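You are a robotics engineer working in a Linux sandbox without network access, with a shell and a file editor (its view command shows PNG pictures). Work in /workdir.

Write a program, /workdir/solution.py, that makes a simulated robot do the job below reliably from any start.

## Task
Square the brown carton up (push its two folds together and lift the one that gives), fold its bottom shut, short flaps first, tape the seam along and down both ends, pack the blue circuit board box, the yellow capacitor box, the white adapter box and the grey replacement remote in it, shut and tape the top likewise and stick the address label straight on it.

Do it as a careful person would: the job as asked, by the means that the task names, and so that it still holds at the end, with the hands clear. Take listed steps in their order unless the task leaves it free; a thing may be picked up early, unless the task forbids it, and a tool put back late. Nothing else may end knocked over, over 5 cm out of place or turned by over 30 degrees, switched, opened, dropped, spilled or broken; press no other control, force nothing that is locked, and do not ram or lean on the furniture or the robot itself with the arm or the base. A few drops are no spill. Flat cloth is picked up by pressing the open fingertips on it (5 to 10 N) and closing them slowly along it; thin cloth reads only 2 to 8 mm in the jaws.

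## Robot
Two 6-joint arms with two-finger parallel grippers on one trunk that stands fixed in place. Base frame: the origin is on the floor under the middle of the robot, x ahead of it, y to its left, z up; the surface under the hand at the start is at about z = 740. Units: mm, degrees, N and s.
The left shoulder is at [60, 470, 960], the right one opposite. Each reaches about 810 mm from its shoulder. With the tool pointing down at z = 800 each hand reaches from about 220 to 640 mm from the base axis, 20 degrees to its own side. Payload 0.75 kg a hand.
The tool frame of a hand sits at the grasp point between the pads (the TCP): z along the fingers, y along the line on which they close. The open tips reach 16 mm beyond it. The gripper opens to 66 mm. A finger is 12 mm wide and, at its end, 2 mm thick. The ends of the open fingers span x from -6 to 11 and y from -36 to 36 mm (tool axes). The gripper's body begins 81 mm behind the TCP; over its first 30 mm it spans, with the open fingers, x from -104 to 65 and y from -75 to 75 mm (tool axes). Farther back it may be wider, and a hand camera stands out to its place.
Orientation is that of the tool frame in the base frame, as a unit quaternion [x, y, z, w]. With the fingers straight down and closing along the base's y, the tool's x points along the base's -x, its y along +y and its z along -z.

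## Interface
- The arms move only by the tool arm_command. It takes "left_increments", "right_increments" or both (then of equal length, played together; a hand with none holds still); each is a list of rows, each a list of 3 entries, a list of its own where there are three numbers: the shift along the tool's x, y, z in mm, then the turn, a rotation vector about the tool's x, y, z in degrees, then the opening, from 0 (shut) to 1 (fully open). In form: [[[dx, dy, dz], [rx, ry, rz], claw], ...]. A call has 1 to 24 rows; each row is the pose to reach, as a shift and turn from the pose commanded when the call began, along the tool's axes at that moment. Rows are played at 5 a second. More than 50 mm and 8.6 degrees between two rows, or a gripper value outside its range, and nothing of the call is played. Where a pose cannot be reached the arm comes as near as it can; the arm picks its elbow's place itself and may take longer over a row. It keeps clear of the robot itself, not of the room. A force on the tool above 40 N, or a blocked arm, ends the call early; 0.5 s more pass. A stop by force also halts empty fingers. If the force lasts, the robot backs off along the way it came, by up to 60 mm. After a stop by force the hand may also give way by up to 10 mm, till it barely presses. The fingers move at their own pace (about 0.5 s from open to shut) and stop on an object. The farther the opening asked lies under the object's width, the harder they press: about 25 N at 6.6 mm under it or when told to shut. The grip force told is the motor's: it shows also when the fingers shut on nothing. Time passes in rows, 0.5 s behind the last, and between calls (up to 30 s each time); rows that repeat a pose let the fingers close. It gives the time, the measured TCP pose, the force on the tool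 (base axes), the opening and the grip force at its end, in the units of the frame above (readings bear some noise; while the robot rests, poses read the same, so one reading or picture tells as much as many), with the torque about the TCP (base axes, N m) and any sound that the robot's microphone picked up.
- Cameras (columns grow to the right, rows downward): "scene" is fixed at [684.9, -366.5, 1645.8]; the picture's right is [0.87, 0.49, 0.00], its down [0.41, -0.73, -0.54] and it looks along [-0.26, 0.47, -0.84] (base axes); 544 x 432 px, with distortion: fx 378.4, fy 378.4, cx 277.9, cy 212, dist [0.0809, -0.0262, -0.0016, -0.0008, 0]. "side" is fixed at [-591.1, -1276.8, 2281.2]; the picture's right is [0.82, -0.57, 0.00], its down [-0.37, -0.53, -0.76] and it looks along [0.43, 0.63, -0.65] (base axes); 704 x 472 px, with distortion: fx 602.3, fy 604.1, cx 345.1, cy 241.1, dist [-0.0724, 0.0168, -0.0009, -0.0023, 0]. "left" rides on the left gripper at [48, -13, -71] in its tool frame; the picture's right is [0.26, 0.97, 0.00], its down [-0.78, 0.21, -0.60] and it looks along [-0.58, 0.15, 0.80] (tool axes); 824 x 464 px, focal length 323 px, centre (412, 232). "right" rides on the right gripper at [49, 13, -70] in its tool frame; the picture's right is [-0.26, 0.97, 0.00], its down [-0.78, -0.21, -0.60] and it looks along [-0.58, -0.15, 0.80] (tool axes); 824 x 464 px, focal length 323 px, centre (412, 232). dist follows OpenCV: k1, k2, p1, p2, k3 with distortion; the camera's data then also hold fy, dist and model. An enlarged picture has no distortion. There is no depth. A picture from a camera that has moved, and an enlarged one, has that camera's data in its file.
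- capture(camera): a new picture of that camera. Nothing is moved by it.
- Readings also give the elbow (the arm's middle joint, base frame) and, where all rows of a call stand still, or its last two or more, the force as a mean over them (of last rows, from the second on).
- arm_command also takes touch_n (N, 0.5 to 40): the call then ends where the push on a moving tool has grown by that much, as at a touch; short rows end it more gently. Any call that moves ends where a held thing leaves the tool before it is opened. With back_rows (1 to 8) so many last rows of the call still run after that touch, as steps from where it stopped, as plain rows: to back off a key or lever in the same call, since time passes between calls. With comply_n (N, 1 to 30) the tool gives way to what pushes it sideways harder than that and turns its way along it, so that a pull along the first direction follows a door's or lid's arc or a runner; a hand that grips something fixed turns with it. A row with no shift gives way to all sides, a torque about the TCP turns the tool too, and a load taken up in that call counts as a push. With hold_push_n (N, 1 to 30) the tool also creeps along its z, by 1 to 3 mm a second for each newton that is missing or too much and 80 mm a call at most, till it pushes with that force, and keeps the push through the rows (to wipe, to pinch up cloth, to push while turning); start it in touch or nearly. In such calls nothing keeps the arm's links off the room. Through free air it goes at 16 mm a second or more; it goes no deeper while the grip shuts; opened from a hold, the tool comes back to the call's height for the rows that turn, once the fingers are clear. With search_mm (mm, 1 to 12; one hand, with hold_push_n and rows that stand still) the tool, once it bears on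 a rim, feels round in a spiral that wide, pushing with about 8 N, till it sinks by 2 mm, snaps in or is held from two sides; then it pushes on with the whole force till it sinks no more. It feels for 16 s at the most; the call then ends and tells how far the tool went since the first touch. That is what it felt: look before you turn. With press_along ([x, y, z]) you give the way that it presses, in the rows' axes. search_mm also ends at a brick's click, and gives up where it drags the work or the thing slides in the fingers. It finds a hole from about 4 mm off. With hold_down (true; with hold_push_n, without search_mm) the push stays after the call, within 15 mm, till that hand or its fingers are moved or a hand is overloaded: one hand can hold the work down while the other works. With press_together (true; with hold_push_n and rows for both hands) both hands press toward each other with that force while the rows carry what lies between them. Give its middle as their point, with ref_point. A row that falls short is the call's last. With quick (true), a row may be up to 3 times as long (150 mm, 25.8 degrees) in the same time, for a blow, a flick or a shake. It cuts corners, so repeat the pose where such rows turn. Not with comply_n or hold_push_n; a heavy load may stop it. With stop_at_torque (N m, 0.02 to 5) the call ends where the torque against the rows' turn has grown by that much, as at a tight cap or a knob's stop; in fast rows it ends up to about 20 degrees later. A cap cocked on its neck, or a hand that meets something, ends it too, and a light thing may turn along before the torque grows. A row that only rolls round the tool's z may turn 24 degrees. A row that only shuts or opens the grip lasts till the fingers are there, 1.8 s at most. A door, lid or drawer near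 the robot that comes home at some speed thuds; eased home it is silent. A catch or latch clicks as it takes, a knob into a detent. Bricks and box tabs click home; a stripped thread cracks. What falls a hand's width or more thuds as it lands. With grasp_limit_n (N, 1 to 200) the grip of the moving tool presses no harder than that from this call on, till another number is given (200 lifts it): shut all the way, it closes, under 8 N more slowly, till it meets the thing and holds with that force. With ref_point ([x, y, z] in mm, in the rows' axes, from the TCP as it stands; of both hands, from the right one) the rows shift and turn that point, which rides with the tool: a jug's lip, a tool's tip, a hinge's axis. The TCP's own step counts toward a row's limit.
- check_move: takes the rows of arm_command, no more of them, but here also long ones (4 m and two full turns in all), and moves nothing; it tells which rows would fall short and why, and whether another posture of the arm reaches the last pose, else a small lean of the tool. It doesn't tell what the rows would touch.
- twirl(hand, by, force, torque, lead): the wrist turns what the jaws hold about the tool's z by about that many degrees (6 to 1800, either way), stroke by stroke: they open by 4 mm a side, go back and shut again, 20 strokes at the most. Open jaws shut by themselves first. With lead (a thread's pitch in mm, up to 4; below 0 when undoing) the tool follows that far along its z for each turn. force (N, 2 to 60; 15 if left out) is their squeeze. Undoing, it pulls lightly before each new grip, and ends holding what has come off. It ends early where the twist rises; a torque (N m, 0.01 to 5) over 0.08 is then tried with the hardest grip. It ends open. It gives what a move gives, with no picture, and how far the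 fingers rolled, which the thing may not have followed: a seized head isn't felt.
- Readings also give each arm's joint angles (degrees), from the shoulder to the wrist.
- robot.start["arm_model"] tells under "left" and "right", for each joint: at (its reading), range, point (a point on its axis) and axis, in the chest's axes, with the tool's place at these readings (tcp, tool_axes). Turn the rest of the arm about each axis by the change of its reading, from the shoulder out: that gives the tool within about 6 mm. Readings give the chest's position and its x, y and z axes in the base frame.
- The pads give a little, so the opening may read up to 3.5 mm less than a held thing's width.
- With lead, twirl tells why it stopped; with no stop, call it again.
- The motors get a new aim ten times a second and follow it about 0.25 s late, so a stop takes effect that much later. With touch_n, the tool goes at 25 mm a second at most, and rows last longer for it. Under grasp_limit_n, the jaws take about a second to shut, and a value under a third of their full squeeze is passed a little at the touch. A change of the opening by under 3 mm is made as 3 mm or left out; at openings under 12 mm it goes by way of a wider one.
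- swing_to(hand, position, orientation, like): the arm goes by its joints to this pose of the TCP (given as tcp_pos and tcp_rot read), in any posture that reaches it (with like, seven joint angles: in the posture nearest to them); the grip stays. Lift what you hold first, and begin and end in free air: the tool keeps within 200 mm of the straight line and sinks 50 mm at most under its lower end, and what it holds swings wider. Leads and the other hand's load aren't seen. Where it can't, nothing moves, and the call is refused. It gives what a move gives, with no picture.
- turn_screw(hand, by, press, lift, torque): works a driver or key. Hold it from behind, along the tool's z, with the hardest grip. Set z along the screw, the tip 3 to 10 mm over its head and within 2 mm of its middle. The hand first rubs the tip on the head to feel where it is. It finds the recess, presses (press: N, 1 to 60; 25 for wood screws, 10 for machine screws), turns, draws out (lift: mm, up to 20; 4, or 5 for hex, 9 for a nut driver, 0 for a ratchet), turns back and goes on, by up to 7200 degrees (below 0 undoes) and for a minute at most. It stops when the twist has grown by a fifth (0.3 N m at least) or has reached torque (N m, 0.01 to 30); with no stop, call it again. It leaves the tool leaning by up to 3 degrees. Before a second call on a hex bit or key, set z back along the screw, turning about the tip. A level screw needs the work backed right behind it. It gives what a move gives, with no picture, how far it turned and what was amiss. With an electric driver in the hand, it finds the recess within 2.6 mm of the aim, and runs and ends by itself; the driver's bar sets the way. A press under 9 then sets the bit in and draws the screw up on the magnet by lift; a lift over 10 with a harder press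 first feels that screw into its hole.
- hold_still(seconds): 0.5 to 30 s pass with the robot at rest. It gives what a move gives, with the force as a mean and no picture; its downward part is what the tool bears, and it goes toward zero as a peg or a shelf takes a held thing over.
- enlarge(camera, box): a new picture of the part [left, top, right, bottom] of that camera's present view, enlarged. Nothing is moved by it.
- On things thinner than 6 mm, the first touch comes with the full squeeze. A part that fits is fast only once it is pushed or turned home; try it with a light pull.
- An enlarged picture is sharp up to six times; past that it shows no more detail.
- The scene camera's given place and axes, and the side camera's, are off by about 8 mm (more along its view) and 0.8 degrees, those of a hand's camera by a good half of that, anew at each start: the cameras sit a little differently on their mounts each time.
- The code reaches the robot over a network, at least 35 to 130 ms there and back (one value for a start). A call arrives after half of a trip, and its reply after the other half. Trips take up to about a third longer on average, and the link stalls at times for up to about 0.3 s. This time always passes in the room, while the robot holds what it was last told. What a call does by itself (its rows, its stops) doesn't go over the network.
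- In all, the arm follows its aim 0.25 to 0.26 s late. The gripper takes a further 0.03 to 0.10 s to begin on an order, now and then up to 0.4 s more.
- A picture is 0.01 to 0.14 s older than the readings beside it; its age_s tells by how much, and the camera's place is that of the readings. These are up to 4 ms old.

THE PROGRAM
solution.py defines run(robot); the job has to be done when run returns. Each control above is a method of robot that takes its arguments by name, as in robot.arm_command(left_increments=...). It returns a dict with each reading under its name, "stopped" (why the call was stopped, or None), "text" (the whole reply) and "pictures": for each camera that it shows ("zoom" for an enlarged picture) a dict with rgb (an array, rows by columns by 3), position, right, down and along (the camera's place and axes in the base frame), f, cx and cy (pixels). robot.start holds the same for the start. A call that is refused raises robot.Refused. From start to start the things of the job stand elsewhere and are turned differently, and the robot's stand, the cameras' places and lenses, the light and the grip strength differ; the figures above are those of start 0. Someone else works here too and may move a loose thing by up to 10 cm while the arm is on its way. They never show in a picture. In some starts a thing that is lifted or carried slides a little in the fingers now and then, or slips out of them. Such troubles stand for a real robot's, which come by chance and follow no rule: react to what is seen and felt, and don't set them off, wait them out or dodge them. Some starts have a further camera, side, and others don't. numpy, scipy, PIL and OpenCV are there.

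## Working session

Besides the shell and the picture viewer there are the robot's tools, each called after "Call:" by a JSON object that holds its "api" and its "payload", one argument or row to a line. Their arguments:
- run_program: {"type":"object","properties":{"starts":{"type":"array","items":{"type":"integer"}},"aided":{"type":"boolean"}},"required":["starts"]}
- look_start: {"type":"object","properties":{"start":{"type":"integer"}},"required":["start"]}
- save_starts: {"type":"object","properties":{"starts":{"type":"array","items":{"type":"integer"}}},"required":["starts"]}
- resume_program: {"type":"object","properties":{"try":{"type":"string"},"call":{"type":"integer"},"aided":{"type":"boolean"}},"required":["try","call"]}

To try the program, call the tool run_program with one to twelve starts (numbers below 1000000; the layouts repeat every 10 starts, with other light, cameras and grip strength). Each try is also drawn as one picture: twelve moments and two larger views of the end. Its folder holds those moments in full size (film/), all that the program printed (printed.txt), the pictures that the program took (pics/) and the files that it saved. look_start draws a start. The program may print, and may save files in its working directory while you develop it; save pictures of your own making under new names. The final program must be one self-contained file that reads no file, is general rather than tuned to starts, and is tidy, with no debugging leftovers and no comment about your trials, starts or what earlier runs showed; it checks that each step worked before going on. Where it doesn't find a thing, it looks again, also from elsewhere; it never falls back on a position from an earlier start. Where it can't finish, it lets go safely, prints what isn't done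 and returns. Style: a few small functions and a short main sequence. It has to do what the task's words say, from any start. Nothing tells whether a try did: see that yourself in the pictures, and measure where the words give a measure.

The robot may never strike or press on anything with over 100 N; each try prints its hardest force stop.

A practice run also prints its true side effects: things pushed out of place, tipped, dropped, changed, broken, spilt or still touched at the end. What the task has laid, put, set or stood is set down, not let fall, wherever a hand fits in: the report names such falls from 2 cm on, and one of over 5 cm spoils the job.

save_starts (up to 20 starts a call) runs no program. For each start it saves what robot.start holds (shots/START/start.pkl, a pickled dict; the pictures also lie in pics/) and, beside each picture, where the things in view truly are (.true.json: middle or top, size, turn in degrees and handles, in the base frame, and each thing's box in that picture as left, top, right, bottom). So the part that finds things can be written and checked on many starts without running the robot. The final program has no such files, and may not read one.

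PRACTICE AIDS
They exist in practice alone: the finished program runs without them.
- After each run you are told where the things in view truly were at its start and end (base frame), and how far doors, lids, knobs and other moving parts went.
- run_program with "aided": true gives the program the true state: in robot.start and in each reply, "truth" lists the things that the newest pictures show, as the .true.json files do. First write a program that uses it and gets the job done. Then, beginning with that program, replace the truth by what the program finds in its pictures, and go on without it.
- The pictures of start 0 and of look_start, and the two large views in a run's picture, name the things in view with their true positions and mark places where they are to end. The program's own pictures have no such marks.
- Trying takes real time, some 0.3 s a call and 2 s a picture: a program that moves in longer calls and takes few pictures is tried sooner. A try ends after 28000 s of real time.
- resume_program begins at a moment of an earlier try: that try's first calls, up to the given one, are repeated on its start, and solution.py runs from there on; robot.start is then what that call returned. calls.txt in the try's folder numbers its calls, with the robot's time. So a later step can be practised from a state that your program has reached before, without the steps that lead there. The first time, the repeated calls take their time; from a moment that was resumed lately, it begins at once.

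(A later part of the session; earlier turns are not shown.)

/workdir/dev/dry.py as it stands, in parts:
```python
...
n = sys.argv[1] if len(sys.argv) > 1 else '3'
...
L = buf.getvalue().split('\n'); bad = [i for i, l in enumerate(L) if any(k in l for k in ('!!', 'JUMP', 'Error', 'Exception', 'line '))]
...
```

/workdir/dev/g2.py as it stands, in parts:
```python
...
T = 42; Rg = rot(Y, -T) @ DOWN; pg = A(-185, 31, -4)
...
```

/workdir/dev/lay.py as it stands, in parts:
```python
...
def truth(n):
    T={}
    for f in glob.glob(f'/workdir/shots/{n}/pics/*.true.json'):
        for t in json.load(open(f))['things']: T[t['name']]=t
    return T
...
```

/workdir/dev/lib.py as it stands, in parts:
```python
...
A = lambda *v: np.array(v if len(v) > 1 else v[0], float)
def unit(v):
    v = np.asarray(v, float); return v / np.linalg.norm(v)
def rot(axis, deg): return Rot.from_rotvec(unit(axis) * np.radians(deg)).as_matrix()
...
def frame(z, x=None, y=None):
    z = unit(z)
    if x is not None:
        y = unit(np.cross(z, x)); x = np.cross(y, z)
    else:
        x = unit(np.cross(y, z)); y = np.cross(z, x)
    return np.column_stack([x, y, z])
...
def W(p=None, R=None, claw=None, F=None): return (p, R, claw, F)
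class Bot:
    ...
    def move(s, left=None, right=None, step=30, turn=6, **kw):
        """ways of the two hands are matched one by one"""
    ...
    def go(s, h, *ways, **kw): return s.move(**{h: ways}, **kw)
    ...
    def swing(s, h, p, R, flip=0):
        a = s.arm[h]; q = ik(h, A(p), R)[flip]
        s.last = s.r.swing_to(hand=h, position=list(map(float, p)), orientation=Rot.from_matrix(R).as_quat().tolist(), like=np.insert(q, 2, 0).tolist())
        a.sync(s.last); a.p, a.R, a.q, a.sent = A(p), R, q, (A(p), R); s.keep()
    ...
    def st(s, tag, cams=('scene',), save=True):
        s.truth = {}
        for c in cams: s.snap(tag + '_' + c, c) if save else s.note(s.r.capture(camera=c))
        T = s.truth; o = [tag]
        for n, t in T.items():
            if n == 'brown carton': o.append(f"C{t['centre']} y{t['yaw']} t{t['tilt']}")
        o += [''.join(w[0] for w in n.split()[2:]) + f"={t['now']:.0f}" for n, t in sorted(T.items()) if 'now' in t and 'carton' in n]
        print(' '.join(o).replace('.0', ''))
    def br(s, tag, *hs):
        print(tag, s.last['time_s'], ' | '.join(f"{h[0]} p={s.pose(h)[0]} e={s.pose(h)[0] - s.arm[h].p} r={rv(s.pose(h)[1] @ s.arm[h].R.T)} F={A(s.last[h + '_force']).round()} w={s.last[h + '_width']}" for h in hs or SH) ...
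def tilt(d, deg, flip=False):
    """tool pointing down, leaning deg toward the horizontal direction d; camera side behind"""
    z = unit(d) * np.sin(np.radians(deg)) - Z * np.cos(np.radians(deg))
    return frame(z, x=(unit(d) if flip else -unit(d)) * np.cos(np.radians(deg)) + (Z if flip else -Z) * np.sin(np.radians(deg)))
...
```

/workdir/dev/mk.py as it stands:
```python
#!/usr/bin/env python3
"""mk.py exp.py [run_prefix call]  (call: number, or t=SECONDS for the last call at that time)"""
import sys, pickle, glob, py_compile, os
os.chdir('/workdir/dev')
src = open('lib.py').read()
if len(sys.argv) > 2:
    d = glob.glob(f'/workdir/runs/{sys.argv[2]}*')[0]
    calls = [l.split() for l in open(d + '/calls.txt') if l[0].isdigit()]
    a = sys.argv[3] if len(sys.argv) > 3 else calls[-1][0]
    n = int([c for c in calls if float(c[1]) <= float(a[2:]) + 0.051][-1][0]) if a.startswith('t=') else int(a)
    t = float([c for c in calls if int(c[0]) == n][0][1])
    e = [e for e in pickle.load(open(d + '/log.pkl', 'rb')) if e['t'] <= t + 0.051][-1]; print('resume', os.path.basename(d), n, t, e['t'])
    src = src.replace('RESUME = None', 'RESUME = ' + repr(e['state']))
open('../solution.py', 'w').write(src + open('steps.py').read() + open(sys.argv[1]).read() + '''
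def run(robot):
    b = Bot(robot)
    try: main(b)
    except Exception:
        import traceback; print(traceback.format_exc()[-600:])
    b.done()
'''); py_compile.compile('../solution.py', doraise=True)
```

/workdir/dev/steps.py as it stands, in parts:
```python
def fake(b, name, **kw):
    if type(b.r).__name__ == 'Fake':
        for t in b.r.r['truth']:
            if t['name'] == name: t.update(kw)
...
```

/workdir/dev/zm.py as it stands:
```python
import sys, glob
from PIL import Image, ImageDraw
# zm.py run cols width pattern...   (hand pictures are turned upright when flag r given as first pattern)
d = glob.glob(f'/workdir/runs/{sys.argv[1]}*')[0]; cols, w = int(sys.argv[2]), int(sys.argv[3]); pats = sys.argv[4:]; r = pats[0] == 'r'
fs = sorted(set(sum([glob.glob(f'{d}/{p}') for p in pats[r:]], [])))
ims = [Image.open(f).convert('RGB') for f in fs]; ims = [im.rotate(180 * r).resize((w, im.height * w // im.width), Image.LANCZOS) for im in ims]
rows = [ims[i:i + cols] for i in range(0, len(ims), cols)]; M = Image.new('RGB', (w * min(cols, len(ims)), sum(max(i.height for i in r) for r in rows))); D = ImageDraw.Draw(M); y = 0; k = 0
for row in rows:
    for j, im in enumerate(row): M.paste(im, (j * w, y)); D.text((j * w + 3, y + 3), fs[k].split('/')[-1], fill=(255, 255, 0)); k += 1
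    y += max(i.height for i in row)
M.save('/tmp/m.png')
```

Call:
{"api": "resume_program", "payload": {
  "try": "022_start3",
  "call": 47,
  "aided": true
}}

```text
start 3: the program ran to its end; ended at 98 s after 25 calls; force stops 0; side effects: so gun is still touched; picture: runs/026_start3/film.png
truly, at the start (base frame, mm): brown carton middle [421.0, 206.0, 742.0], turned -83.0 degrees; blue circuit board box middle [353.0, 543.0, 753.0], turned 30.0 degrees; brown carton inside top [376.0, 201.0, 818.0], turned -83.0 degrees; yellow capacitor box middle [340.0, 414.0, 755.0], turned -103.0 degrees; white adapter box middle [496.0, 416.0, 757.0], turned -49.0 degrees; grey replacement remote middle [451.0, -303.0, 749.0], turned -15.0 degrees; address label middle [614.0, 496.0, 815.0], turned -73.0 degrees; brown carton back bottom flap middle [350.0, 47.0, 751.0], turned to 0.0 degrees (shut 90.0, open 0.0); brown carton back wall middle [438.0, 58.0, 751.0], turned to 178.0 degrees (shut 90.0, open 0.0); brown carton right wall middle [442.0, 23.0, 744.0], turned to 2.0 degrees (shut 90.0, open 0.0); brown carton front bottom flap middle [332.0, 196.0, 742.0], turned to 0.0 degrees (shut 90.0, open 0.0); brown carton left bottom flap middle [332.0, 231.0, 748.0], turned to 0.0 degrees (shut 90.0, open 0.0); red tape gun middle [466.0, -152.0, 769.0], turned 0.0 degrees; brown carton back top flap middle [526.0, 68.0, 751.0], turned to 0.0 degrees (shut 90.0, open 0.0); brown carton left wall middle [417.0, 241.0, 748.0], turned to 2.0 degrees (shut 90.0, open 0.0); brown carton front top flap middle [509.0, 217.0, 742.0], turned to 0.0 degrees (shut 90.0, open 0.0)
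truly, at the end (base frame, mm): blue circuit board box middle [353.0, 543.0, 753.0], turned 30.0 degrees; brown carton inside top [403.0, 173.0, 818.0], turned -90.0 degrees; yellow capacitor box middle [340.0, 414.0, 755.0], turned -103.0 degrees; white adapter box middle [496.0, 416.0, 757.0], turned -49.0 degrees; grey replacement remote middle [451.0, -303.0, 749.0], turned -15.0 degrees; address label middle [614.0, 496.0, 815.0], turned -73.0 degrees; brown carton left wall middle [448.0, 220.0, 785.0], turned to 31.6 degrees (shut 90.0, open 0.0); brown carton left bottom flap middle [363.0, 220.0, 785.0], turned to 0.0 degrees (shut 90.0, open 0.0); brown carton left top flap middle [533.0, 220.0, 785.0], turned to 0.0 degrees (shut 90.0, open 0.0); brown carton front bottom flap middle [359.0, 173.0, 742.0], turned to 0.1 degrees (shut 90.0, open 0.0); brown carton front top flap middle [537.0, 173.0, 742.0], turned to 0.7 degrees (shut 90.0, open 0.0); brown carton back wall middle [448.0, 45.0, 824.0], turned to 148.4 degrees (shut 90.0, open 0.0); brown carton back bottom flap middle [359.0, 45.0, 824.0], turned to 0.0 degrees (shut 90.0, open 0.0); brown carton back top flap middle [537.0, 45.0, 824.0], turned to 0.0 degrees (shut 90.0, open 0.0); brown carton right wall middle [448.0, -2.0, 781.0], turned to 31.6 degrees (shut 90.0, open 0.0); brown carton right top flap middle [533.0, -2.0, 781.0], turned to 0.0 degrees (shut 90.0, open 0.0)
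truly, parts that move: brown carton back bottom flap turns from 90 (shut) to 0 (open) degrees: 0 at the start, 0 to 0 on the way, 0 at the end; brown carton back wall turns from 90 (shut) to 0 (open) degrees: 178 at the start, 110.5 to 178 on the way, 148.4 at the end; brown carton right wall turns from 90 (shut) to 0 (open) degrees: 2 at the start, 2 to 69.5 on the way, 31.6 at the end; brown carton front bottom flap turns from 90 (shut) to 0 (open) degrees: 0 at the start, 0 to 0.1 on the way, 0.1 at the end; brown carton left bottom flap turns from 90 (shut) to 0 (open) degrees: 0 at the start, 0 to 0 on the way, 0 at the end; brown carton back top flap turns from 90 (shut) to 0 (open) degrees: 0 at the start, 0 to 0 on the way, 0 at the end; brown carton left wall turns from 90 (shut) to 0 (open) degrees: 2 at the start, 2 to 69.5 on the way, 31.6 at the end; brown carton front top flap turns from 90 (shut) to 0 (open) degrees: 0 at the start, 0 to 0.7 on the way, 0.7 at the end
c C[453, 143, 742] y-89 t0 btf=0 bw=150 fbf=0 ftf=1 lbf=0 ltf=0 lw=30 rbf=0 rtf=0 rw=30
in bbf=0 btf=0 bw=149 ftf=1 lbf=0 ltf=0 lw=31 rbf=0 rtf=0 rw=31
80 65.2 l p=[447.9 136.9 758.6] e=[10.1 11.   2.5] r=[ 0.1 -0.5  1.3] F=[-6. 14. 11.] w=52.8 | r p=[ 438.8 -122.6  872.4] e=[ -3.2  -8.8 -12.9] r=[-1.4  0.7  0.1] F=[-8. -8.  2.] w=66.0
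80 bbf=0 btf=0 bw=110 ftf=1 lbf=0 ltf=0 lw=70 rbf=0 rtf=0 rw=70
free bbf=0 btf=0 bw=131 fbf=0 lbf=0 ltf=0 lw=49 rbf=0 rtf=0 rw=49
a115 69.5 r p=[439.1 -49.4 872. ] e=[-1.7 -3.  -4.4] r=[-0.8  0.3  0. ] F=[-8. -7.  2.] w=65.7
a115 bbf=0 btf=0 bw=132 fbf=0 lbf=0 ltf=0 lw=48 rbf=0 rtf=0 rw=48
a146 71.6 r p=[440.6  -2.8 838.7] e=[ 0.6 -2.3  1.5] r=[-0.4 -0.1  0.3] F=[-8. -8.  1.] w=65.7
a146 bbf=0 btf=0 bw=136 fbf=0 lbf=0 ltf=0 lw=44 rbf=0 rtf=0 rw=44
rest bbf=0 bw=148 fbf=0 ftf=1 lbf=0 ltf=0 lw=32 rbf=0 rtf=0 rw=32
rest 31.6
later bbf=0 btf=0 bw=148 fbf=0 ftf=1 lbf=0 ltf=0 lw=32 rtf=0 rw=32
later 31.6
```

```bash
cd /workdir/dev; python3 - <<'E'
from PIL import Image
d='/workdir/runs/026_start3/'
ims=[Image.open(d+f).crop((170,140,370,340)).resize((440,440),Image.LANCZOS) for f in ('00_in_scene.png','01_80_scene.png','02_a115_scene.png')]
M=Image.new('RGB',(1320,440))
for i,m in enumerate(ims): M.paste(m,(440*i,0))
M.save('/tmp/m.png')
E
```

```text
(no output)
```

View /tmp/m.png

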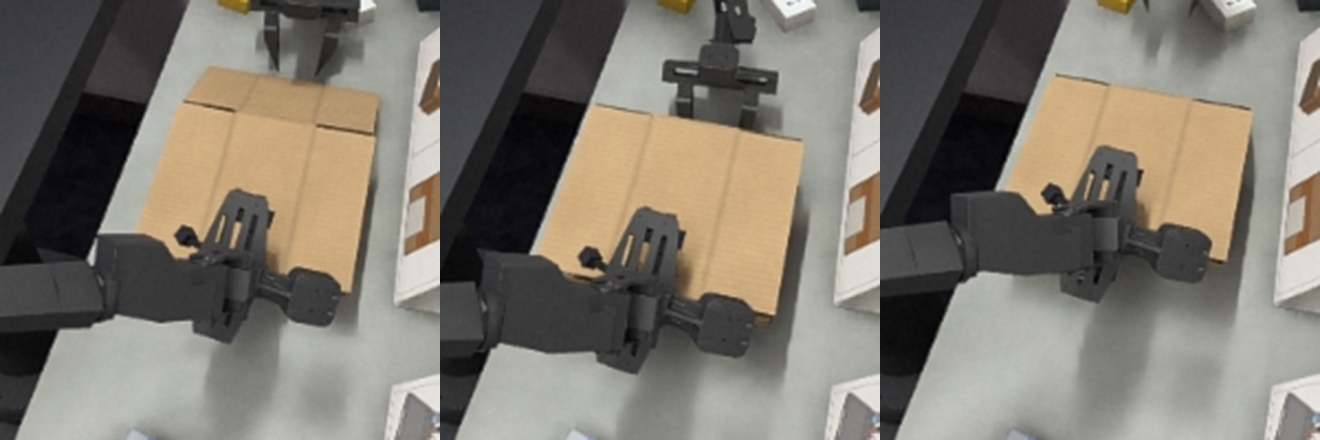

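```bash
cd /workdir/dev; sed -n 47,62p ../runs/026_start3/calls.txt | tr '\n' ';'; cat > e9.py <<'E'
def wall(b, tag, save=False):
    b.st(tag, ('scene', 'left', 'right'), save)
    return next((180 - v['now'] if 'back' in n else v['now']) for n, v in b.truth.items() if n.endswith('wall'))
def main(b):
    u = A(0, 1, 0)
    wall(b, 'a', True); print(b.truth['brown carton back wall'], b.truth.get('brown carton'))
    b.go('right', W(b.R.p + u * 25, F=-Z * 10), step=8); b.br('b'); wall(b, 'b', True)
    b.go('right', W(b.R.p - Z * 10, F=-Z * 10), step=5); b.br('c'); wall(b, 'c', True)
    b.go('left', W(b.L.p + u * 20 + Z * 5), W(b.L.p + u * 150 + Z * 120)); b.br('free'); wall(b, 'free', True)
    b.go('right', W(b.R.p + u * 70 - Z * 8, F=-Z * 10), step=10); b.br('d', 'right'); wall(b, 'd', True)
    b.go('right', W(b.R.p + u * 50 - Z * 30), step=10); b.br('e', 'right'); wall(b, 'e', True)
E
./mk.py e9.py 026 t=65.2 && ./dry.py 3
```

```text
47 53.0 s arm_command;48 53.1 s capture;49 53.2 s capture;50 53.2 s capture;51 54.2 s arm_command;52 56.0 s swing_to;53 57.5 s arm_command;54 60.3 s arm_command;55 60.4 s capture;56 65.2 s arm_command;57 65.2 s capture;58 67.4 s arm_command;59 67.5 s capture;60 69.5 s arm_command;61 69.5 s capture;62 71.6 s arm_command;resume 026_start3 57 65.2 65.2

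dry done 5 calls 7.2 s
```

Call:
{"api": "resume_program", "payload": {
  "try": "026_start3",
  "call": 57,
  "aided": true
}}

```text
start 3: the program ran to its end; ended at 77 s after 23 calls; force stops 0; side effects: so carton right is still touched; so gun is still touched; picture: runs/027_start3/film.png
truly, at the start (base frame, mm): brown carton middle [421.0, 206.0, 742.0], turned -83.0 degrees; blue circuit board box middle [353.0, 543.0, 753.0], turned 30.0 degrees; brown carton inside top [376.0, 201.0, 818.0], turned -83.0 degrees; yellow capacitor box middle [340.0, 414.0, 755.0], turned -103.0 degrees; white adapter box middle [496.0, 416.0, 757.0], turned -49.0 degrees; grey replacement remote middle [451.0, -303.0, 749.0], turned -15.0 degrees; address label middle [614.0, 496.0, 815.0], turned -73.0 degrees; brown carton back bottom flap middle [350.0, 47.0, 751.0], turned to 0.0 degrees (shut 90.0, open 0.0); brown carton back wall middle [438.0, 58.0, 751.0], turned to 178.0 degrees (shut 90.0, open 0.0); brown carton right wall middle [442.0, 23.0, 744.0], turned to 2.0 degrees (shut 90.0, open 0.0); brown carton front bottom flap middle [332.0, 196.0, 742.0], turned to 0.0 degrees (shut 90.0, open 0.0); brown carton left bottom flap middle [332.0, 231.0, 748.0], turned to 0.0 degrees (shut 90.0, open 0.0); red tape gun middle [466.0, -152.0, 769.0], turned 0.0 degrees; brown carton back top flap middle [526.0, 68.0, 751.0], turned to 0.0 degrees (shut 90.0, open 0.0); brown carton left wall middle [417.0, 241.0, 748.0], turned to 2.0 degrees (shut 90.0, open 0.0); brown carton front top flap middle [509.0, 217.0, 742.0], turned to 0.0 degrees (shut 90.0, open 0.0)
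truly, at the end (base frame, mm): brown carton middle [452.0, 55.0, 742.0], turned -87.0 degrees; blue circuit board box middle [353.0, 543.0, 753.0], turned 30.0 degrees; brown carton inside top [408.0, 53.0, 818.0], turned -87.0 degrees; yellow capacitor box middle [340.0, 414.0, 755.0], turned -103.0 degrees; white adapter box middle [496.0, 416.0, 757.0], turned -49.0 degrees; grey replacement remote middle [451.0, -303.0, 749.0], turned -15.0 degrees; address label middle [614.0, 496.0, 815.0], turned -73.0 degrees; brown carton right wall middle [455.0, -3.0, 798.0], turned to 134.5 degrees (shut 90.0, open 0.0); brown carton left wall middle [445.0, 219.0, 796.0], turned to 134.5 degrees (shut 90.0, open 0.0); brown carton right bottom flap middle [370.0, -7.0, 798.0], turned to 0.0 degrees (shut 90.0, open 0.0); brown carton right top flap middle [540.0, 1.0, 798.0], turned to 0.0 degrees (shut 90.0, open 0.0); brown carton back wall middle [447.0, 161.0, 852.0], turned to 45.5 degrees (shut 90.0, open 0.0); brown carton left bottom flap middle [360.0, 215.0, 796.0], turned to 0.0 degrees (shut 90.0, open 0.0); brown carton left top flap middle [530.0, 223.0, 796.0], turned to 0.0 degrees (shut 90.0, open 0.0); brown carton front bottom flap middle [364.0, 51.0, 742.0], turned to 0.1 degrees (shut 90.0, open 0.0); brown carton front top flap middle [541.0, 60.0, 742.0], turned to 0.7 degrees (shut 90.0, open 0.0)
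truly, parts that move: brown carton back bottom flap turns from 90 (shut) to 0 (open) degrees: 0 at the start, 0 to 0 on the way, 0 at the end; brown carton back wall turns from 90 (shut) to 0 (open) degrees: 178 at the start, 45.5 to 178 on the way, 45.5 at the end; brown carton right wall turns from 90 (shut) to 0 (open) degrees: 2 at the start, 2 to 134.5 on the way, 134.5 at the end; brown carton front bottom flap turns from 90 (shut) to 0 (open) degrees: 0 at the start, 0 to 0.1 on the way, 0.1 at the end; brown carton left bottom flap turns from 90 (shut) to 0 (open) degrees: 0 at the start, 0 to 0 on the way, 0 at the end; brown carton back top flap turns from 90 (shut) to 0 (open) degrees: 0 at the start, 0 to 0 on the way, 0 at the end; brown carton left wall turns from 90 (shut) to 0 (open) degrees: 2 at the start, 2 to 134.5 on the way, 134.5 at the end; brown carton front top flap turns from 90 (shut) to 0 (open) degrees: 0 at the start, 0 to 0.7 on the way, 0.7 at the end
a C[443, 12, 742] y-89 t0 bbf=0 btf=0 bw=110 lbf=0 ltf=0 lw=70 rbf=0 rtf=0 rw=70
{'name': 'brown carton back wall', 'centre': [444.0, -40.0, 886.0], 'moves': 'turns', 'axis': [-1.0, -0.02, 0.0], 'pivot': [446.0, -150.0, 884.0], 'now': 110.4, 'shut_open': [90.0, 0.0]} {'name': 'brown carton', 'centre': [443.0, 12.0, 742.0], 'size': [220.0, 101.0, 4.0], 'yaw': -89.0, 'tilt': 0, 'foot_top_z': [740.0, 743.0]}
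b 67.2 l p=[447.7 136.5 758.3] e=[ 9.9 10.6  2.2] r=[ 0.3 -0.9  0.9] F=[-6. 14. 12.] w=52.8 | r p=[ 448.1 -104.6  878. ] e=[  6.1 -15.8  -7.3] r=[-1.5 -0.8  0.4] F=[ -8. -17.   8.] w=66.3
b C[448, 12, 742] y-87 t0 bbf=0 btf=0 bw=100 lbf=0 ltf=0 lw=80 rbf=0 rtf=0 rw=80
c 68.8 l p=[447.7 136.5 758.1] e=[ 9.9 10.6  2. ] r=[ 0.2 -1.1  0.6] F=[-6. 16. 12.] w=52.8 | r p=[447.4 -97.  879.3] e=[ 5.4 -8.2  4. ] r=[-0.3 -0.9 -0.2] F=[ 2. -6. 17.] w=66.0
c C[448, 12, 742] y-87 t0 bbf=0 btf=0 bw=97 lbf=0 ltf=0 lw=83 rbf=0 rtf=0 rw=83
free 71.4 l p=[439.2 274.5 875.5] e=[ 1.4 -1.4 -0.6] r=[ 0.2  0.1 -0. ] F=[ 8. -2. -2.] w=53.1 | r p=[447.  -96.1 879.2] e=[ 5.  -7.3  3.9] r=[-0.2 -0.8 -0.3] F=[ 4. -5. 18.] w=66.0
free C[448, 12, 742] y-87 t0 bbf=0 btf=0 bw=97 lbf=0 ltf=0 lw=83 rbf=0 rtf=0 rw=83
d 74.2 r p=[442.7 -21.5 867.9] e=[ 0.7 -2.7  0.6] r=[-0.2 -0.2 -0.5] F=[-4. -4.  9.] w=66.0
d C[450, 35, 742] y-88 t0 bbf=0 btf=0 bw=68 lbf=0 ltf=0 lw=112 rbf=0 rtf=0 rw=112
e 76.6 r p=[443.1  29.8 840.8] e=[ 1.1 -1.4  3.5] r=[ 0.  -0.  -0.2] F=[ -9. -11.   3.] w=65.7
e C[452, 55, 742] y-87 t0 bw=46 fbf=0 ftf=1 lbf=0 ltf=0 lw=134 rbf=0 rtf=0 rw=134
```

```bash
cd /workdir/dev; python3 zm.py 027 3 440 r '*_right.png' '01_a_left.png'
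```

```text
(no output)
```

View /tmp/m.png

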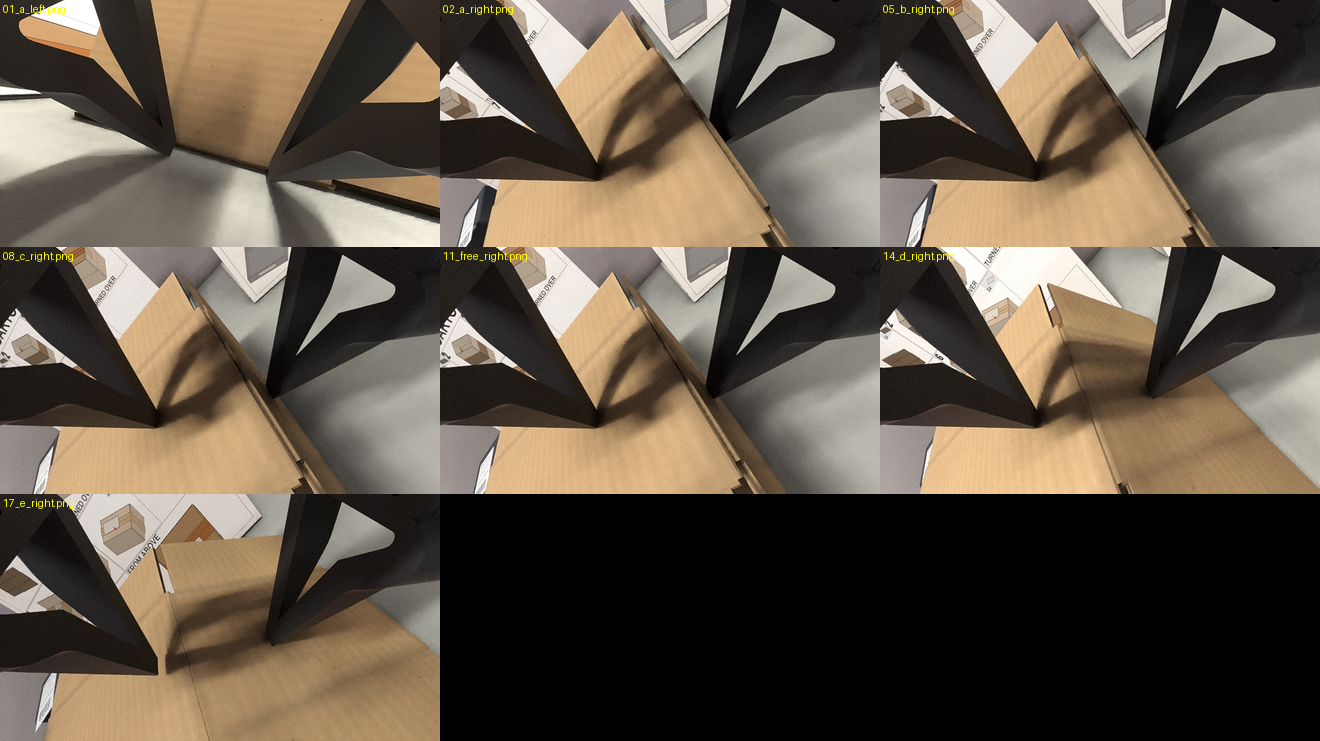

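```bash
cd /workdir/dev; cat >> steps.py <<'E'
def wall(b, tag, save=False):
    b.st(tag, ('scene', 'left', 'right'), save)
    return next((180 - v['now'] if 'back' in n else v['now']) for n, v in b.truth.items() if n.endswith('wall'))
def vblock(c, u, a, F=None, back=0, dz=0):
    r = np.radians(a); p = np.radians(55); g = 66; D = np.interp(a, (55, 80), (22, 37)); e = max(r, p)
    z = u * np.cos(p) - Z * np.sin(p); up = u * np.sin(p) + Z * np.cos(p)
    f = c - u * 112 + Z * 2 + 150 * (-u * np.cos(r) + Z * np.sin(r))
    tipA = f + D * (u * np.cos(e) - Z * np.sin(e))
    return W(tipA + up * g / 2 - z * 16 + (Z * 0.8 - u * 0.6) * back + Z * dz, frame(z, y=up), g / 66, F)
def lying(b, tag):
    a = wall(b, tag); t = b.truth['brown carton inside']; u = rot(Z, t['yaw'] + 180) @ X
    if 'brown carton' in b.truth: c = A(b.truth['brown carton']['centre'])
    else: c = A(t['top']) + np.cross(u, Z) * 45
    c[2] = 740; return c, u, a
E
cat > e9.py <<'E'
def main(b):
    c, u, a = lying(b, 'x')
    for to in (142, 148, 154):
        b.go('right', *[vblock(c, u, k) for k in np.linspace(a, a - 62, 10)[1:]], vblock(c, u, a - 62, back=40))
        c, u, a = lying(b, 'rest')
        b.go('right', vblock(c, u, a, back=30)); b.go('right', vblock(c, u, a, -Z * 10, dz=-6), step=8)
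        b.go('right', *[vblock(c, u, k, -Z * np.interp(k, (100, 120), (10, 0)), dz=np.interp(k, (100, 120), (-6, 0))) for k in np.linspace(a, to, 12)[1:]])
        b.br('to', 'right'); c, u, a = lying(b, f'to{to}')
    b.go('right', *[vblock(c, u, k) for k in np.linspace(a, a - 70, 10)[1:]], vblock(c, u, a - 70, back=60))
    wall(b, 'rest'); b.r.hold_still(seconds=30); wall(b, 'later', True)
E
./mk.py e9.py 027 && ./dry.py 3
```

```text
resume 027_start3 80 77.1 76.6
  File "<string>", line 269, in run
  File "<string>", line 259, in main
  File "<string>", line 110, in go
  File "<string>", line 92, in move
  File "<string>", line 61, in order
Exception: UNREACHABLE right [445.1   9.9 660.9] z=[-0.1  0.6 -0.8] [array([42.5, 70. , 57.1, 46. , 40.5,  2.9]), array([  42.5,   70. ,   57.1, -134. ,  -40.5, -177.1])]
dry done 0 calls 0.0 s
```

Call:
{"api": "resume_program", "payload": {
  "try": "027_start3",
  "call": 80,
  "aided": true
}}

```text
start 3: the program ran to its end; ended at 86 s after 13 calls; force stops 0; side effects: so carton right is still touched; so carton back is still touched; so carton left is still touched; so gun is still touched; so carton left bottom is still touched; picture: runs/028_start3/film.png
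truly, at the start (base frame, mm): brown carton middle [421.0, 206.0, 742.0], turned -83.0 degrees; blue circuit board box middle [353.0, 543.0, 753.0], turned 30.0 degrees; brown carton inside top [376.0, 201.0, 818.0], turned -83.0 degrees; yellow capacitor box middle [340.0, 414.0, 755.0], turned -103.0 degrees; white adapter box middle [496.0, 416.0, 757.0], turned -49.0 degrees; grey replacement remote middle [451.0, -303.0, 749.0], turned -15.0 degrees; address label middle [614.0, 496.0, 815.0], turned -73.0 degrees; brown carton back bottom flap middle [350.0, 47.0, 751.0], turned to 0.0 degrees (shut 90.0, open 0.0); brown carton back wall middle [438.0, 58.0, 751.0], turned to 178.0 degrees (shut 90.0, open 0.0); brown carton right wall middle [442.0, 23.0, 744.0], turned to 2.0 degrees (shut 90.0, open 0.0); brown carton front bottom flap middle [332.0, 196.0, 742.0], turned to 0.0 degrees (shut 90.0, open 0.0); brown carton left bottom flap middle [332.0, 231.0, 748.0], turned to 0.0 degrees (shut 90.0, open 0.0); red tape gun middle [466.0, -152.0, 769.0], turned 0.0 degrees; brown carton back top flap middle [526.0, 68.0, 751.0], turned to 0.0 degrees (shut 90.0, open 0.0); brown carton left wall middle [417.0, 241.0, 748.0], turned to 2.0 degrees (shut 90.0, open 0.0); brown carton front top flap middle [509.0, 217.0, 742.0], turned to 0.0 degrees (shut 90.0, open 0.0)
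truly, at the end (base frame, mm): brown carton middle [468.0, 113.0, 742.0], turned -86.0 degrees; blue circuit board box middle [353.0, 543.0, 753.0], turned 30.0 degrees; yellow capacitor box middle [340.0, 414.0, 755.0], turned -103.0 degrees; white adapter box middle [496.0, 416.0, 757.0], turned -49.0 degrees; grey replacement remote middle [451.0, -303.0, 749.0], turned -15.0 degrees; address label middle [614.0, 496.0, 815.0], turned -73.0 degrees; brown carton right wall middle [473.0, 31.0, 813.0], turned to 113.1 degrees (shut 90.0, open 0.0); brown carton left wall middle [459.0, 253.0, 813.0], turned to 113.1 degrees (shut 90.0, open 0.0); brown carton left bottom flap middle [374.0, 248.0, 813.0], turned to 0.0 degrees (shut 90.0, open 0.0); brown carton right top flap middle [558.0, 36.0, 813.0], turned to 0.0 degrees (shut 90.0, open 0.0); brown carton right bottom flap middle [388.0, 25.0, 813.0], turned to 0.0 degrees (shut 90.0, open 0.0); brown carton back wall middle [464.0, 171.0, 884.0], turned to 66.9 degrees (shut 90.0, open 0.0); brown carton left top flap middle [544.0, 259.0, 813.0], turned to 0.0 degrees (shut 90.0, open 0.0); brown carton back bottom flap middle [376.0, 165.0, 884.0], turned to 0.0 degrees (shut 90.0, open 0.0); brown carton back top flap middle [553.0, 177.0, 884.0], turned to 0.0 degrees (shut 90.0, open 0.0); brown carton front top flap middle [557.0, 118.0, 743.0], turned to 0.6 degrees (shut 90.0, open 0.0)
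truly, parts that move: brown carton back bottom flap turns from 90 (shut) to 0 (open) degrees: 0 at the start, 0 to 0 on the way, 0 at the end; brown carton back wall turns from 90 (shut) to 0 (open) degrees: 178 at the start, 45.5 to 178 on the way, 66.9 at the end; brown carton right wall turns from 90 (shut) to 0 (open) degrees: 2 at the start, 2 to 134.5 on the way, 113.1 at the end; brown carton front bottom flap turns from 90 (shut) to 0 (open) degrees: 0 at the start, 0 to 0.1 on the way, 0.1 at the end; brown carton left bottom flap turns from 90 (shut) to 0 (open) degrees: 0 at the start, 0 to 0 on the way, 0 at the end; brown carton back top flap turns from 90 (shut) to 0 (open) degrees: 0 at the start, 0 to 0 on the way, 0 at the end; brown carton left wall turns from 90 (shut) to 0 (open) degrees: 2 at the start, 2 to 134.5 on the way, 113.1 at the end; brown carton front top flap turns from 90 (shut) to 0 (open) degrees: 0 at the start, 0 to 0.7 on the way, 0.6 at the end
x C[453, 55, 742] y-87 t0 bw=46 fbf=0 ftf=1 lbf=0 ltf=0 lw=134 rbf=0 rtf=0 rw=134
rest C[455, 71, 742] y-87 t0 bbf=0 btf=0 bw=104 fbf=0 lbf=0 ltf=0 lw=76 rbf=0 rtf=0 rw=76
to 85.6 r p=[470.   56.4 864.1] e=[14.7 -9.5 20.5] r=[ 0.6 -1.5 -0.7] F=[-13. -24.  13.] w=66.0
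to142 C[468, 113, 742] y-86 t0 bbf=0 btf=0 bw=67 ftf=1 lbf=0 ltf=0 lw=113 rbf=0 rtf=0 rw=113
Traceback (most recent call last):
  File "solution.py", line 269, in run
    try: main(b)
         ~~~~^^^
  File "solution.py", line 263, in main
    b.br('to', 'right'); c, u, a = lying(b, f'to{to}')
                                   ~~~~~^^^^^^^^^^^^^^
  File "solution.py", line 252, in lying
    a = wall(b, tag); t = b.truth['brown carton inside']; u = rot(Z, t['yaw'] + 180) @ X
                          ~~~~~~~^^^^^^^^^^^^^^^^^^^^^^^
KeyError: 'brown carton inside'
```

```bash
cd /workdir/dev; cat >> steps.py <<'E'
def hz(az): return rot(Z, az) @ X
def azim(u): return np.degrees(np.arctan2(u[1], u[0]))
def lying(b, tag):
    a = wall(b, tag); T = b.truth
    if 'brown carton' in T: c = A(T['brown carton']['centre']); u = hz(T['brown carton']['yaw'] + 180)
    else:
        l, r = T['brown carton left wall'], T['brown carton right wall']; u = unit((A(l['centre']) - A(r['centre'])) * [1, 1, 0]); c = A(l['pivot']) - u * 111 + u * 150 * np.cos(np.radians(a))
    c[2] = 740; return c, u, a
def stand_up(b, c1, az1):
    fake(b, 'brown carton', centre=[453, 75, 742], yaw=-87); fake(b, 'brown carton left wall', now=90); fake(b, 'brown carton back wall', now=90); fake(b, 'brown carton right wall', now=90)
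    c, u, a = lying(b, 'ly'); az = azim(u); g = A(78, 55, 98); Rg = frame(-Z * np.cos(np.radians(35)) - Y * np.sin(np.radians(35)), x=Y)
    def at(th, up=0, back=0):
        k = th / 90; Rc = rot(Z, az + (az1 - az) * k - 90) @ rot(Y, th - 90); p = c + (c1 - c) * k
        p[2] = 740 + 75 * np.cos(np.radians(th)) + 127 * np.sin(np.radians(th)) + up
        return W(p + Rc @ (g - Rg[:, 2] * back), Rc @ Rg)
    p, R = at(0, 30, 90)[:2]; b.go('left', W(b.L.p + A(-40, 60, 40))); b.swing('left', p, R); b.go('left', W(at(0, 0, 70)[0], claw=1), at(0), step=15); b.go('left', W(claw=0)); b.br('pinch', 'left'); b.st('pinch')
    b.go('left', *[at(th, 8) for th in range(10, 91, 10)]); b.st('hang'); b.go('left', at(90, -2), step=4); b.st('set', save=False); b.go('left', W(claw=0.8)); b.go('left', at(90, 20, 80)); b.st('stood')
def upright(b, tag, save=False):
    """centre, u, n (u turned right) of the standing carton"""
    a = wall(b, tag, save); T = b.truth
    if 'brown carton' in T: t = T['brown carton']; u = hz(t['yaw'] + 180); f = A(t['centre'])
    else:
        t = T['brown carton back wall']; l = T['brown carton left wall']; u = None
    ws = [A(v['centre']) for n, v in T.items() if n.endswith(' wall') and ('left' in n or 'right' in n)]
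    if len(ws) == 2: c = (ws[0] + ws[1]) / 2; u = unit((ws[0] - ws[1]) * [1, 1, 0])
    else: c = (f + A(T['brown carton back wall']['centre'])) / 2
    if u[1] - u[0] < 0: u = -u
    c[2] = 0; return c, u, np.cross(u, Z)
def poke(P, d, t, claw=0, F=None):
    R = tilt(d, t); return W(P - R @ A(0, 0, 16), R, claw, F)
def on_flap(c, d, half, rim, phi, rho, side=0):
    """point on the outer face of the flap whose wall faces d"""
    r = np.radians(phi); e = Z * np.cos(r) - d * np.sin(r); out = d * np.cos(r) + Z * np.sin(r)
    return c + d * half + Z * rim + e * rho + out * 6 + side
E
cat > e9.py <<'E'
def main(b):
    b.go('left', W(b.L.p + A(-30, 80, 80)))
    if type(b.r).__name__ != 'Fake':
        c, u, a = lying(b, 'x')
        for i in range(3):
            if a < 146.5: b.go('right', W(b.R.p + vblock(c, u, 148)[0] - vblock(c, u, a)[0]), step=5); c, u, a = lying(b, 'x')
        b.go('right', *[vblock(c, u, k) for k in np.linspace(a, a - 66, 10)[1:]], vblock(c, u, a - 66, back=80))
    b.go('right', W(A(400, -260, 1000)))
    stand_up(b, A(430, -50, 0), 150)
    fake(b, 'brown carton left wall', centre=A(430, -50, 866) + 110 * hz(150)); fake(b, 'brown carton right wall', centre=A(430, -50, 866) - 110 * hz(150))
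    c, u, n = upright(b, 'up'); print(c, azim(u))
    def both(phi, rho=55, out=0, up=0):
        return ([poke(on_flap(c, u, 110, 917, phi, rho, n * 20) + u * out + Z * up, -u, 30)], [poke(on_flap(c, -u, 110, 917, phi, rho, n * 20) - u * out + Z * up, hz(azim(u) - 70), 35)])
    l, r = both(0, 55, 25, 50); b.move(l, r); b.move(*both(0, 55, 25))
    for lo, hi in ((0, 45), (45, 90), (90, 120), (120, 148)):
        L, R = zip(*[both(p, np.interp(p, (90, 148), (55, 45))) for p in np.linspace(lo, hi, 6)]); b.move([w[0] for w in L], [w[0] for w in R]); b.br(f'p{hi}'); b.st(f'p{hi}', ('scene', 'left', 'right'))
    b.move(*both(90, 45, 0, 20)); b.move(*both(90, 45, 30, 110)); upright(b, 'rel', True)
E
./mk.py e9.py 027 && ./dry.py 3
```

```text
resume 027_start3 80 77.1 76.6
  !! call 11 right to [ 559.5 -111.5 1045.8] reach 591 j5min 67 margin 29 q [ 27.  41.  37.  28.  79. -53.]
  !! call 12 right to [ 558.1 -111.4 1014.4] reach 580 j5min 69 margin 32 q [ 27.  37.  50.  29.  69. -59.]
dry done 18 calls 23.6 s
```

Call:
{"api": "resume_program", "payload": {
  "try": "027_start3",
  "call": 80,
  "aided": true
}}

```text
start 3: the program ran to its end; ended at 85 s after 16 calls; force stops 0; side effects: so carton right is still touched; so gun is still touched; picture: runs/029_start3/film.png
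truly, at the start (base frame, mm): brown carton middle [421.0, 206.0, 742.0], turned -83.0 degrees; blue circuit board box middle [353.0, 543.0, 753.0], turned 30.0 degrees; brown carton inside top [376.0, 201.0, 818.0], turned -83.0 degrees; yellow capacitor box middle [340.0, 414.0, 755.0], turned -103.0 degrees; white adapter box middle [496.0, 416.0, 757.0], turned -49.0 degrees; grey replacement remote middle [451.0, -303.0, 749.0], turned -15.0 degrees; address label middle [614.0, 496.0, 815.0], turned -73.0 degrees; brown carton back bottom flap middle [350.0, 47.0, 751.0], turned to 0.0 degrees (shut 90.0, open 0.0); brown carton back wall middle [438.0, 58.0, 751.0], turned to 178.0 degrees (shut 90.0, open 0.0); brown carton right wall middle [442.0, 23.0, 744.0], turned to 2.0 degrees (shut 90.0, open 0.0); brown carton front bottom flap middle [332.0, 196.0, 742.0], turned to 0.0 degrees (shut 90.0, open 0.0); brown carton left bottom flap middle [332.0, 231.0, 748.0], turned to 0.0 degrees (shut 90.0, open 0.0); red tape gun middle [466.0, -152.0, 769.0], turned 0.0 degrees; brown carton back top flap middle [526.0, 68.0, 751.0], turned to 0.0 degrees (shut 90.0, open 0.0); brown carton left wall middle [417.0, 241.0, 748.0], turned to 2.0 degrees (shut 90.0, open 0.0); brown carton front top flap middle [509.0, 217.0, 742.0], turned to 0.0 degrees (shut 90.0, open 0.0)
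truly, at the end (base frame, mm): brown carton middle [468.0, 113.0, 742.0], turned -86.0 degrees; blue circuit board box middle [353.0, 543.0, 753.0], turned 30.0 degrees; brown carton inside top [424.0, 110.0, 818.0], turned -86.0 degrees; yellow capacitor box middle [340.0, 414.0, 755.0], turned -103.0 degrees; white adapter box middle [496.0, 416.0, 757.0], turned -49.0 degrees; grey replacement remote middle [451.0, -303.0, 749.0], turned -15.0 degrees; address label middle [614.0, 496.0, 815.0], turned -73.0 degrees; brown carton right wall middle [472.0, 55.0, 798.0], turned to 135.0 degrees (shut 90.0, open 0.0); brown carton right bottom flap middle [388.0, 49.0, 798.0], turned to 0.0 degrees (shut 90.0, open 0.0); brown carton right top flap middle [557.0, 61.0, 798.0], turned to 0.0 degrees (shut 90.0, open 0.0); brown carton back wall middle [460.0, 219.0, 851.0], turned to 45.0 degrees (shut 90.0, open 0.0); brown carton front bottom flap middle [379.0, 107.0, 742.0], turned to 0.1 degrees (shut 90.0, open 0.0); brown carton front top flap middle [557.0, 119.0, 742.0], turned to 0.6 degrees (shut 90.0, open 0.0); brown carton back bottom flap middle [372.0, 213.0, 851.0], turned to 0.0 degrees (shut 90.0, open 0.0); brown carton back top flap middle [549.0, 225.0, 851.0], turned to 0.0 degrees (shut 90.0, open 0.0); brown carton left bottom flap middle [372.0, 271.0, 795.0], turned to 0.0 degrees (shut 90.0, open 0.0)
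truly, parts that move: brown carton back bottom flap turns from 90 (shut) to 0 (open) degrees: 0 at the start, 0 to 0 on the way, 0 at the end; brown carton back wall turns from 90 (shut) to 0 (open) degrees: 178 at the start, 45 to 178 on the way, 45 at the end; brown carton right wall turns from 90 (shut) to 0 (open) degrees: 2 at the start, 2 to 135 on the way, 135 at the end; brown carton front bottom flap turns from 90 (shut) to 0 (open) degrees: 0 at the start, 0 to 0.1 on the way, 0.1 at the end; brown carton left bottom flap turns from 90 (shut) to 0 (open) degrees: 0 at the start, 0 to 0 on the way, 0 at the end; brown carton back top flap turns from 90 (shut) to 0 (open) degrees: 0 at the start, 0 to 0 on the way, 0 at the end; brown carton left wall turns from 90 (shut) to 0 (open) degrees: 2 at the start, 2 to 135 on the way, 135 at the end; brown carton front top flap turns from 90 (shut) to 0 (open) degrees: 0 at the start, 0 to 0.7 on the way, 0.6 at the end
x C[453, 56, 742] y-87 t0 bbf=0 btf=0 bw=46 fbf=0 ftf=1 lw=134 rbf=0 rtf=0 rw=134
x C[457, 74, 742] y-87 t0 bbf=0 btf=0 bw=45 fbf=0 ftf=1 lw=135 rbf=0 rtf=0 rw=135
x C[463, 94, 742] y-86 t0 bbf=0 btf=0 bw=45 fbf=0 ftf=1 lw=135 rbf=0 rtf=0 rw=135
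x C[468, 113, 742] y-86 t0 bbf=0 btf=0 bw=45 fbf=0 ftf=1 lbf=0 rbf=0 rtf=0 rw=135
*{h: ways}, **kw)
                                      ~~~~~~^^^^^^^^^^^^^^^^^^^
  File "solution.py", line 92, in move
    new = {h: s.arm[h].order(p + d * k, R @ mat(v * k), c, F + G * k) for h, (p, d, R, v, c, F, G) in legs.items()}
              ~~~~~~~~~~~~~~^^^^^^^^^^^^^^^^^^^^^^^^^^^^^^^^^^^^^^^^^
  File "solution.py", line 61, in order
    if q is None: raise Exception(f'UNREACHABLE {s.h} {p} z={R[:, 2]} {ik(s.h, A(p), R)}')
                  ^^^^^^^^^^^^^^^^^^^^^^^^^^^^^^^^^^^^^^^^^^^^^^^^^^^^^^^^^^^^^^^^^^^^^^^^
Exception: UNREACHABLE right [469.8  88.  863.5] z=[-0.   0.6 -0.8] []
```

```bash
cd /workdir/dev; cat > crop.py <<'E'
import sys, glob
from PIL import Image, ImageDraw
# crop.py run cols width l t r b pattern...
d = glob.glob(f'/workdir/runs/{sys.argv[1]}*')[0]; cols, w, *box = map(int, sys.argv[2:8])
fs = sorted(set(sum([glob.glob(f'{d}/{p}') for p in sys.argv[8:]], []))); h = w * (box[3] - box[1]) // (box[2] - box[0])
M = Image.new('RGB', (w * min(cols, len(fs)), h * -(-len(fs) // cols))); D = ImageDraw.Draw(M)
for i, f in enumerate(fs):
    M.paste(Image.open(f).convert('RGB').crop(box).resize((w, h), Image.LANCZOS), (i % cols * w, i // cols * h)); D.text((i % cols * w + 3, i // cols * h + 3), f.split('/')[-1], fill=(255, 255, 0))
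M.save('/tmp/m.png')
E
python3 crop.py 029 4 330 120 90 400 370 '*_scene.png'
```

```text
Traceback (most recent call last):
AttributeError: '_idat' object has no attribute 'fileno'

During handling of the above exception, another exception occurred:

Traceback (most recent call last):
  File "/workdir/dev/crop.py", line 9, in <module>
    M.save('/tmp/m.png')
    ~~~~~~^^^^^^^^^^^^^^
ValueError: cannot write empty image
```

View /tmp/m.png

```bash
cd /workdir/dev; python3 - <<'E'
s=open('e9.py').read()
a=s.index("        for i in range(3)"); b_=s.index("        b.go('right', *[vblock(c, u, k)")
s=s[:a]+"        b.r.hold_still(seconds=30); b.r.hold_still(seconds=30)\n"+s[b_:]
s=s.replace("a - 66","a - 60")
open('e9.py','w').write(s)
s=open('steps.py').read()
s=s.replace("g = A(78, 55, 98)","g = A(78 - 3 + 3 * np.sin(np.radians(a)), 55 - 150 * np.cos(np.radians(a)), 98)")
open('steps.py','w').write(s)
E
./mk.py e9.py 027 && ./dry.py 3
```

```text
resume 027_start3 80 77.1 76.6
  !! call 11 right to [ 559.5 -111.5 1045.8] reach 591 j5min 67 margin 29 q [ 27.  41.  37.  28.  79. -53.]
  !! call 12 right to [ 558.1 -111.4 1014.4] reach 580 j5min 69 margin 32 q [ 27.  37.  50.  29.  69. -59.]
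dry done 18 calls 23.6 s
```

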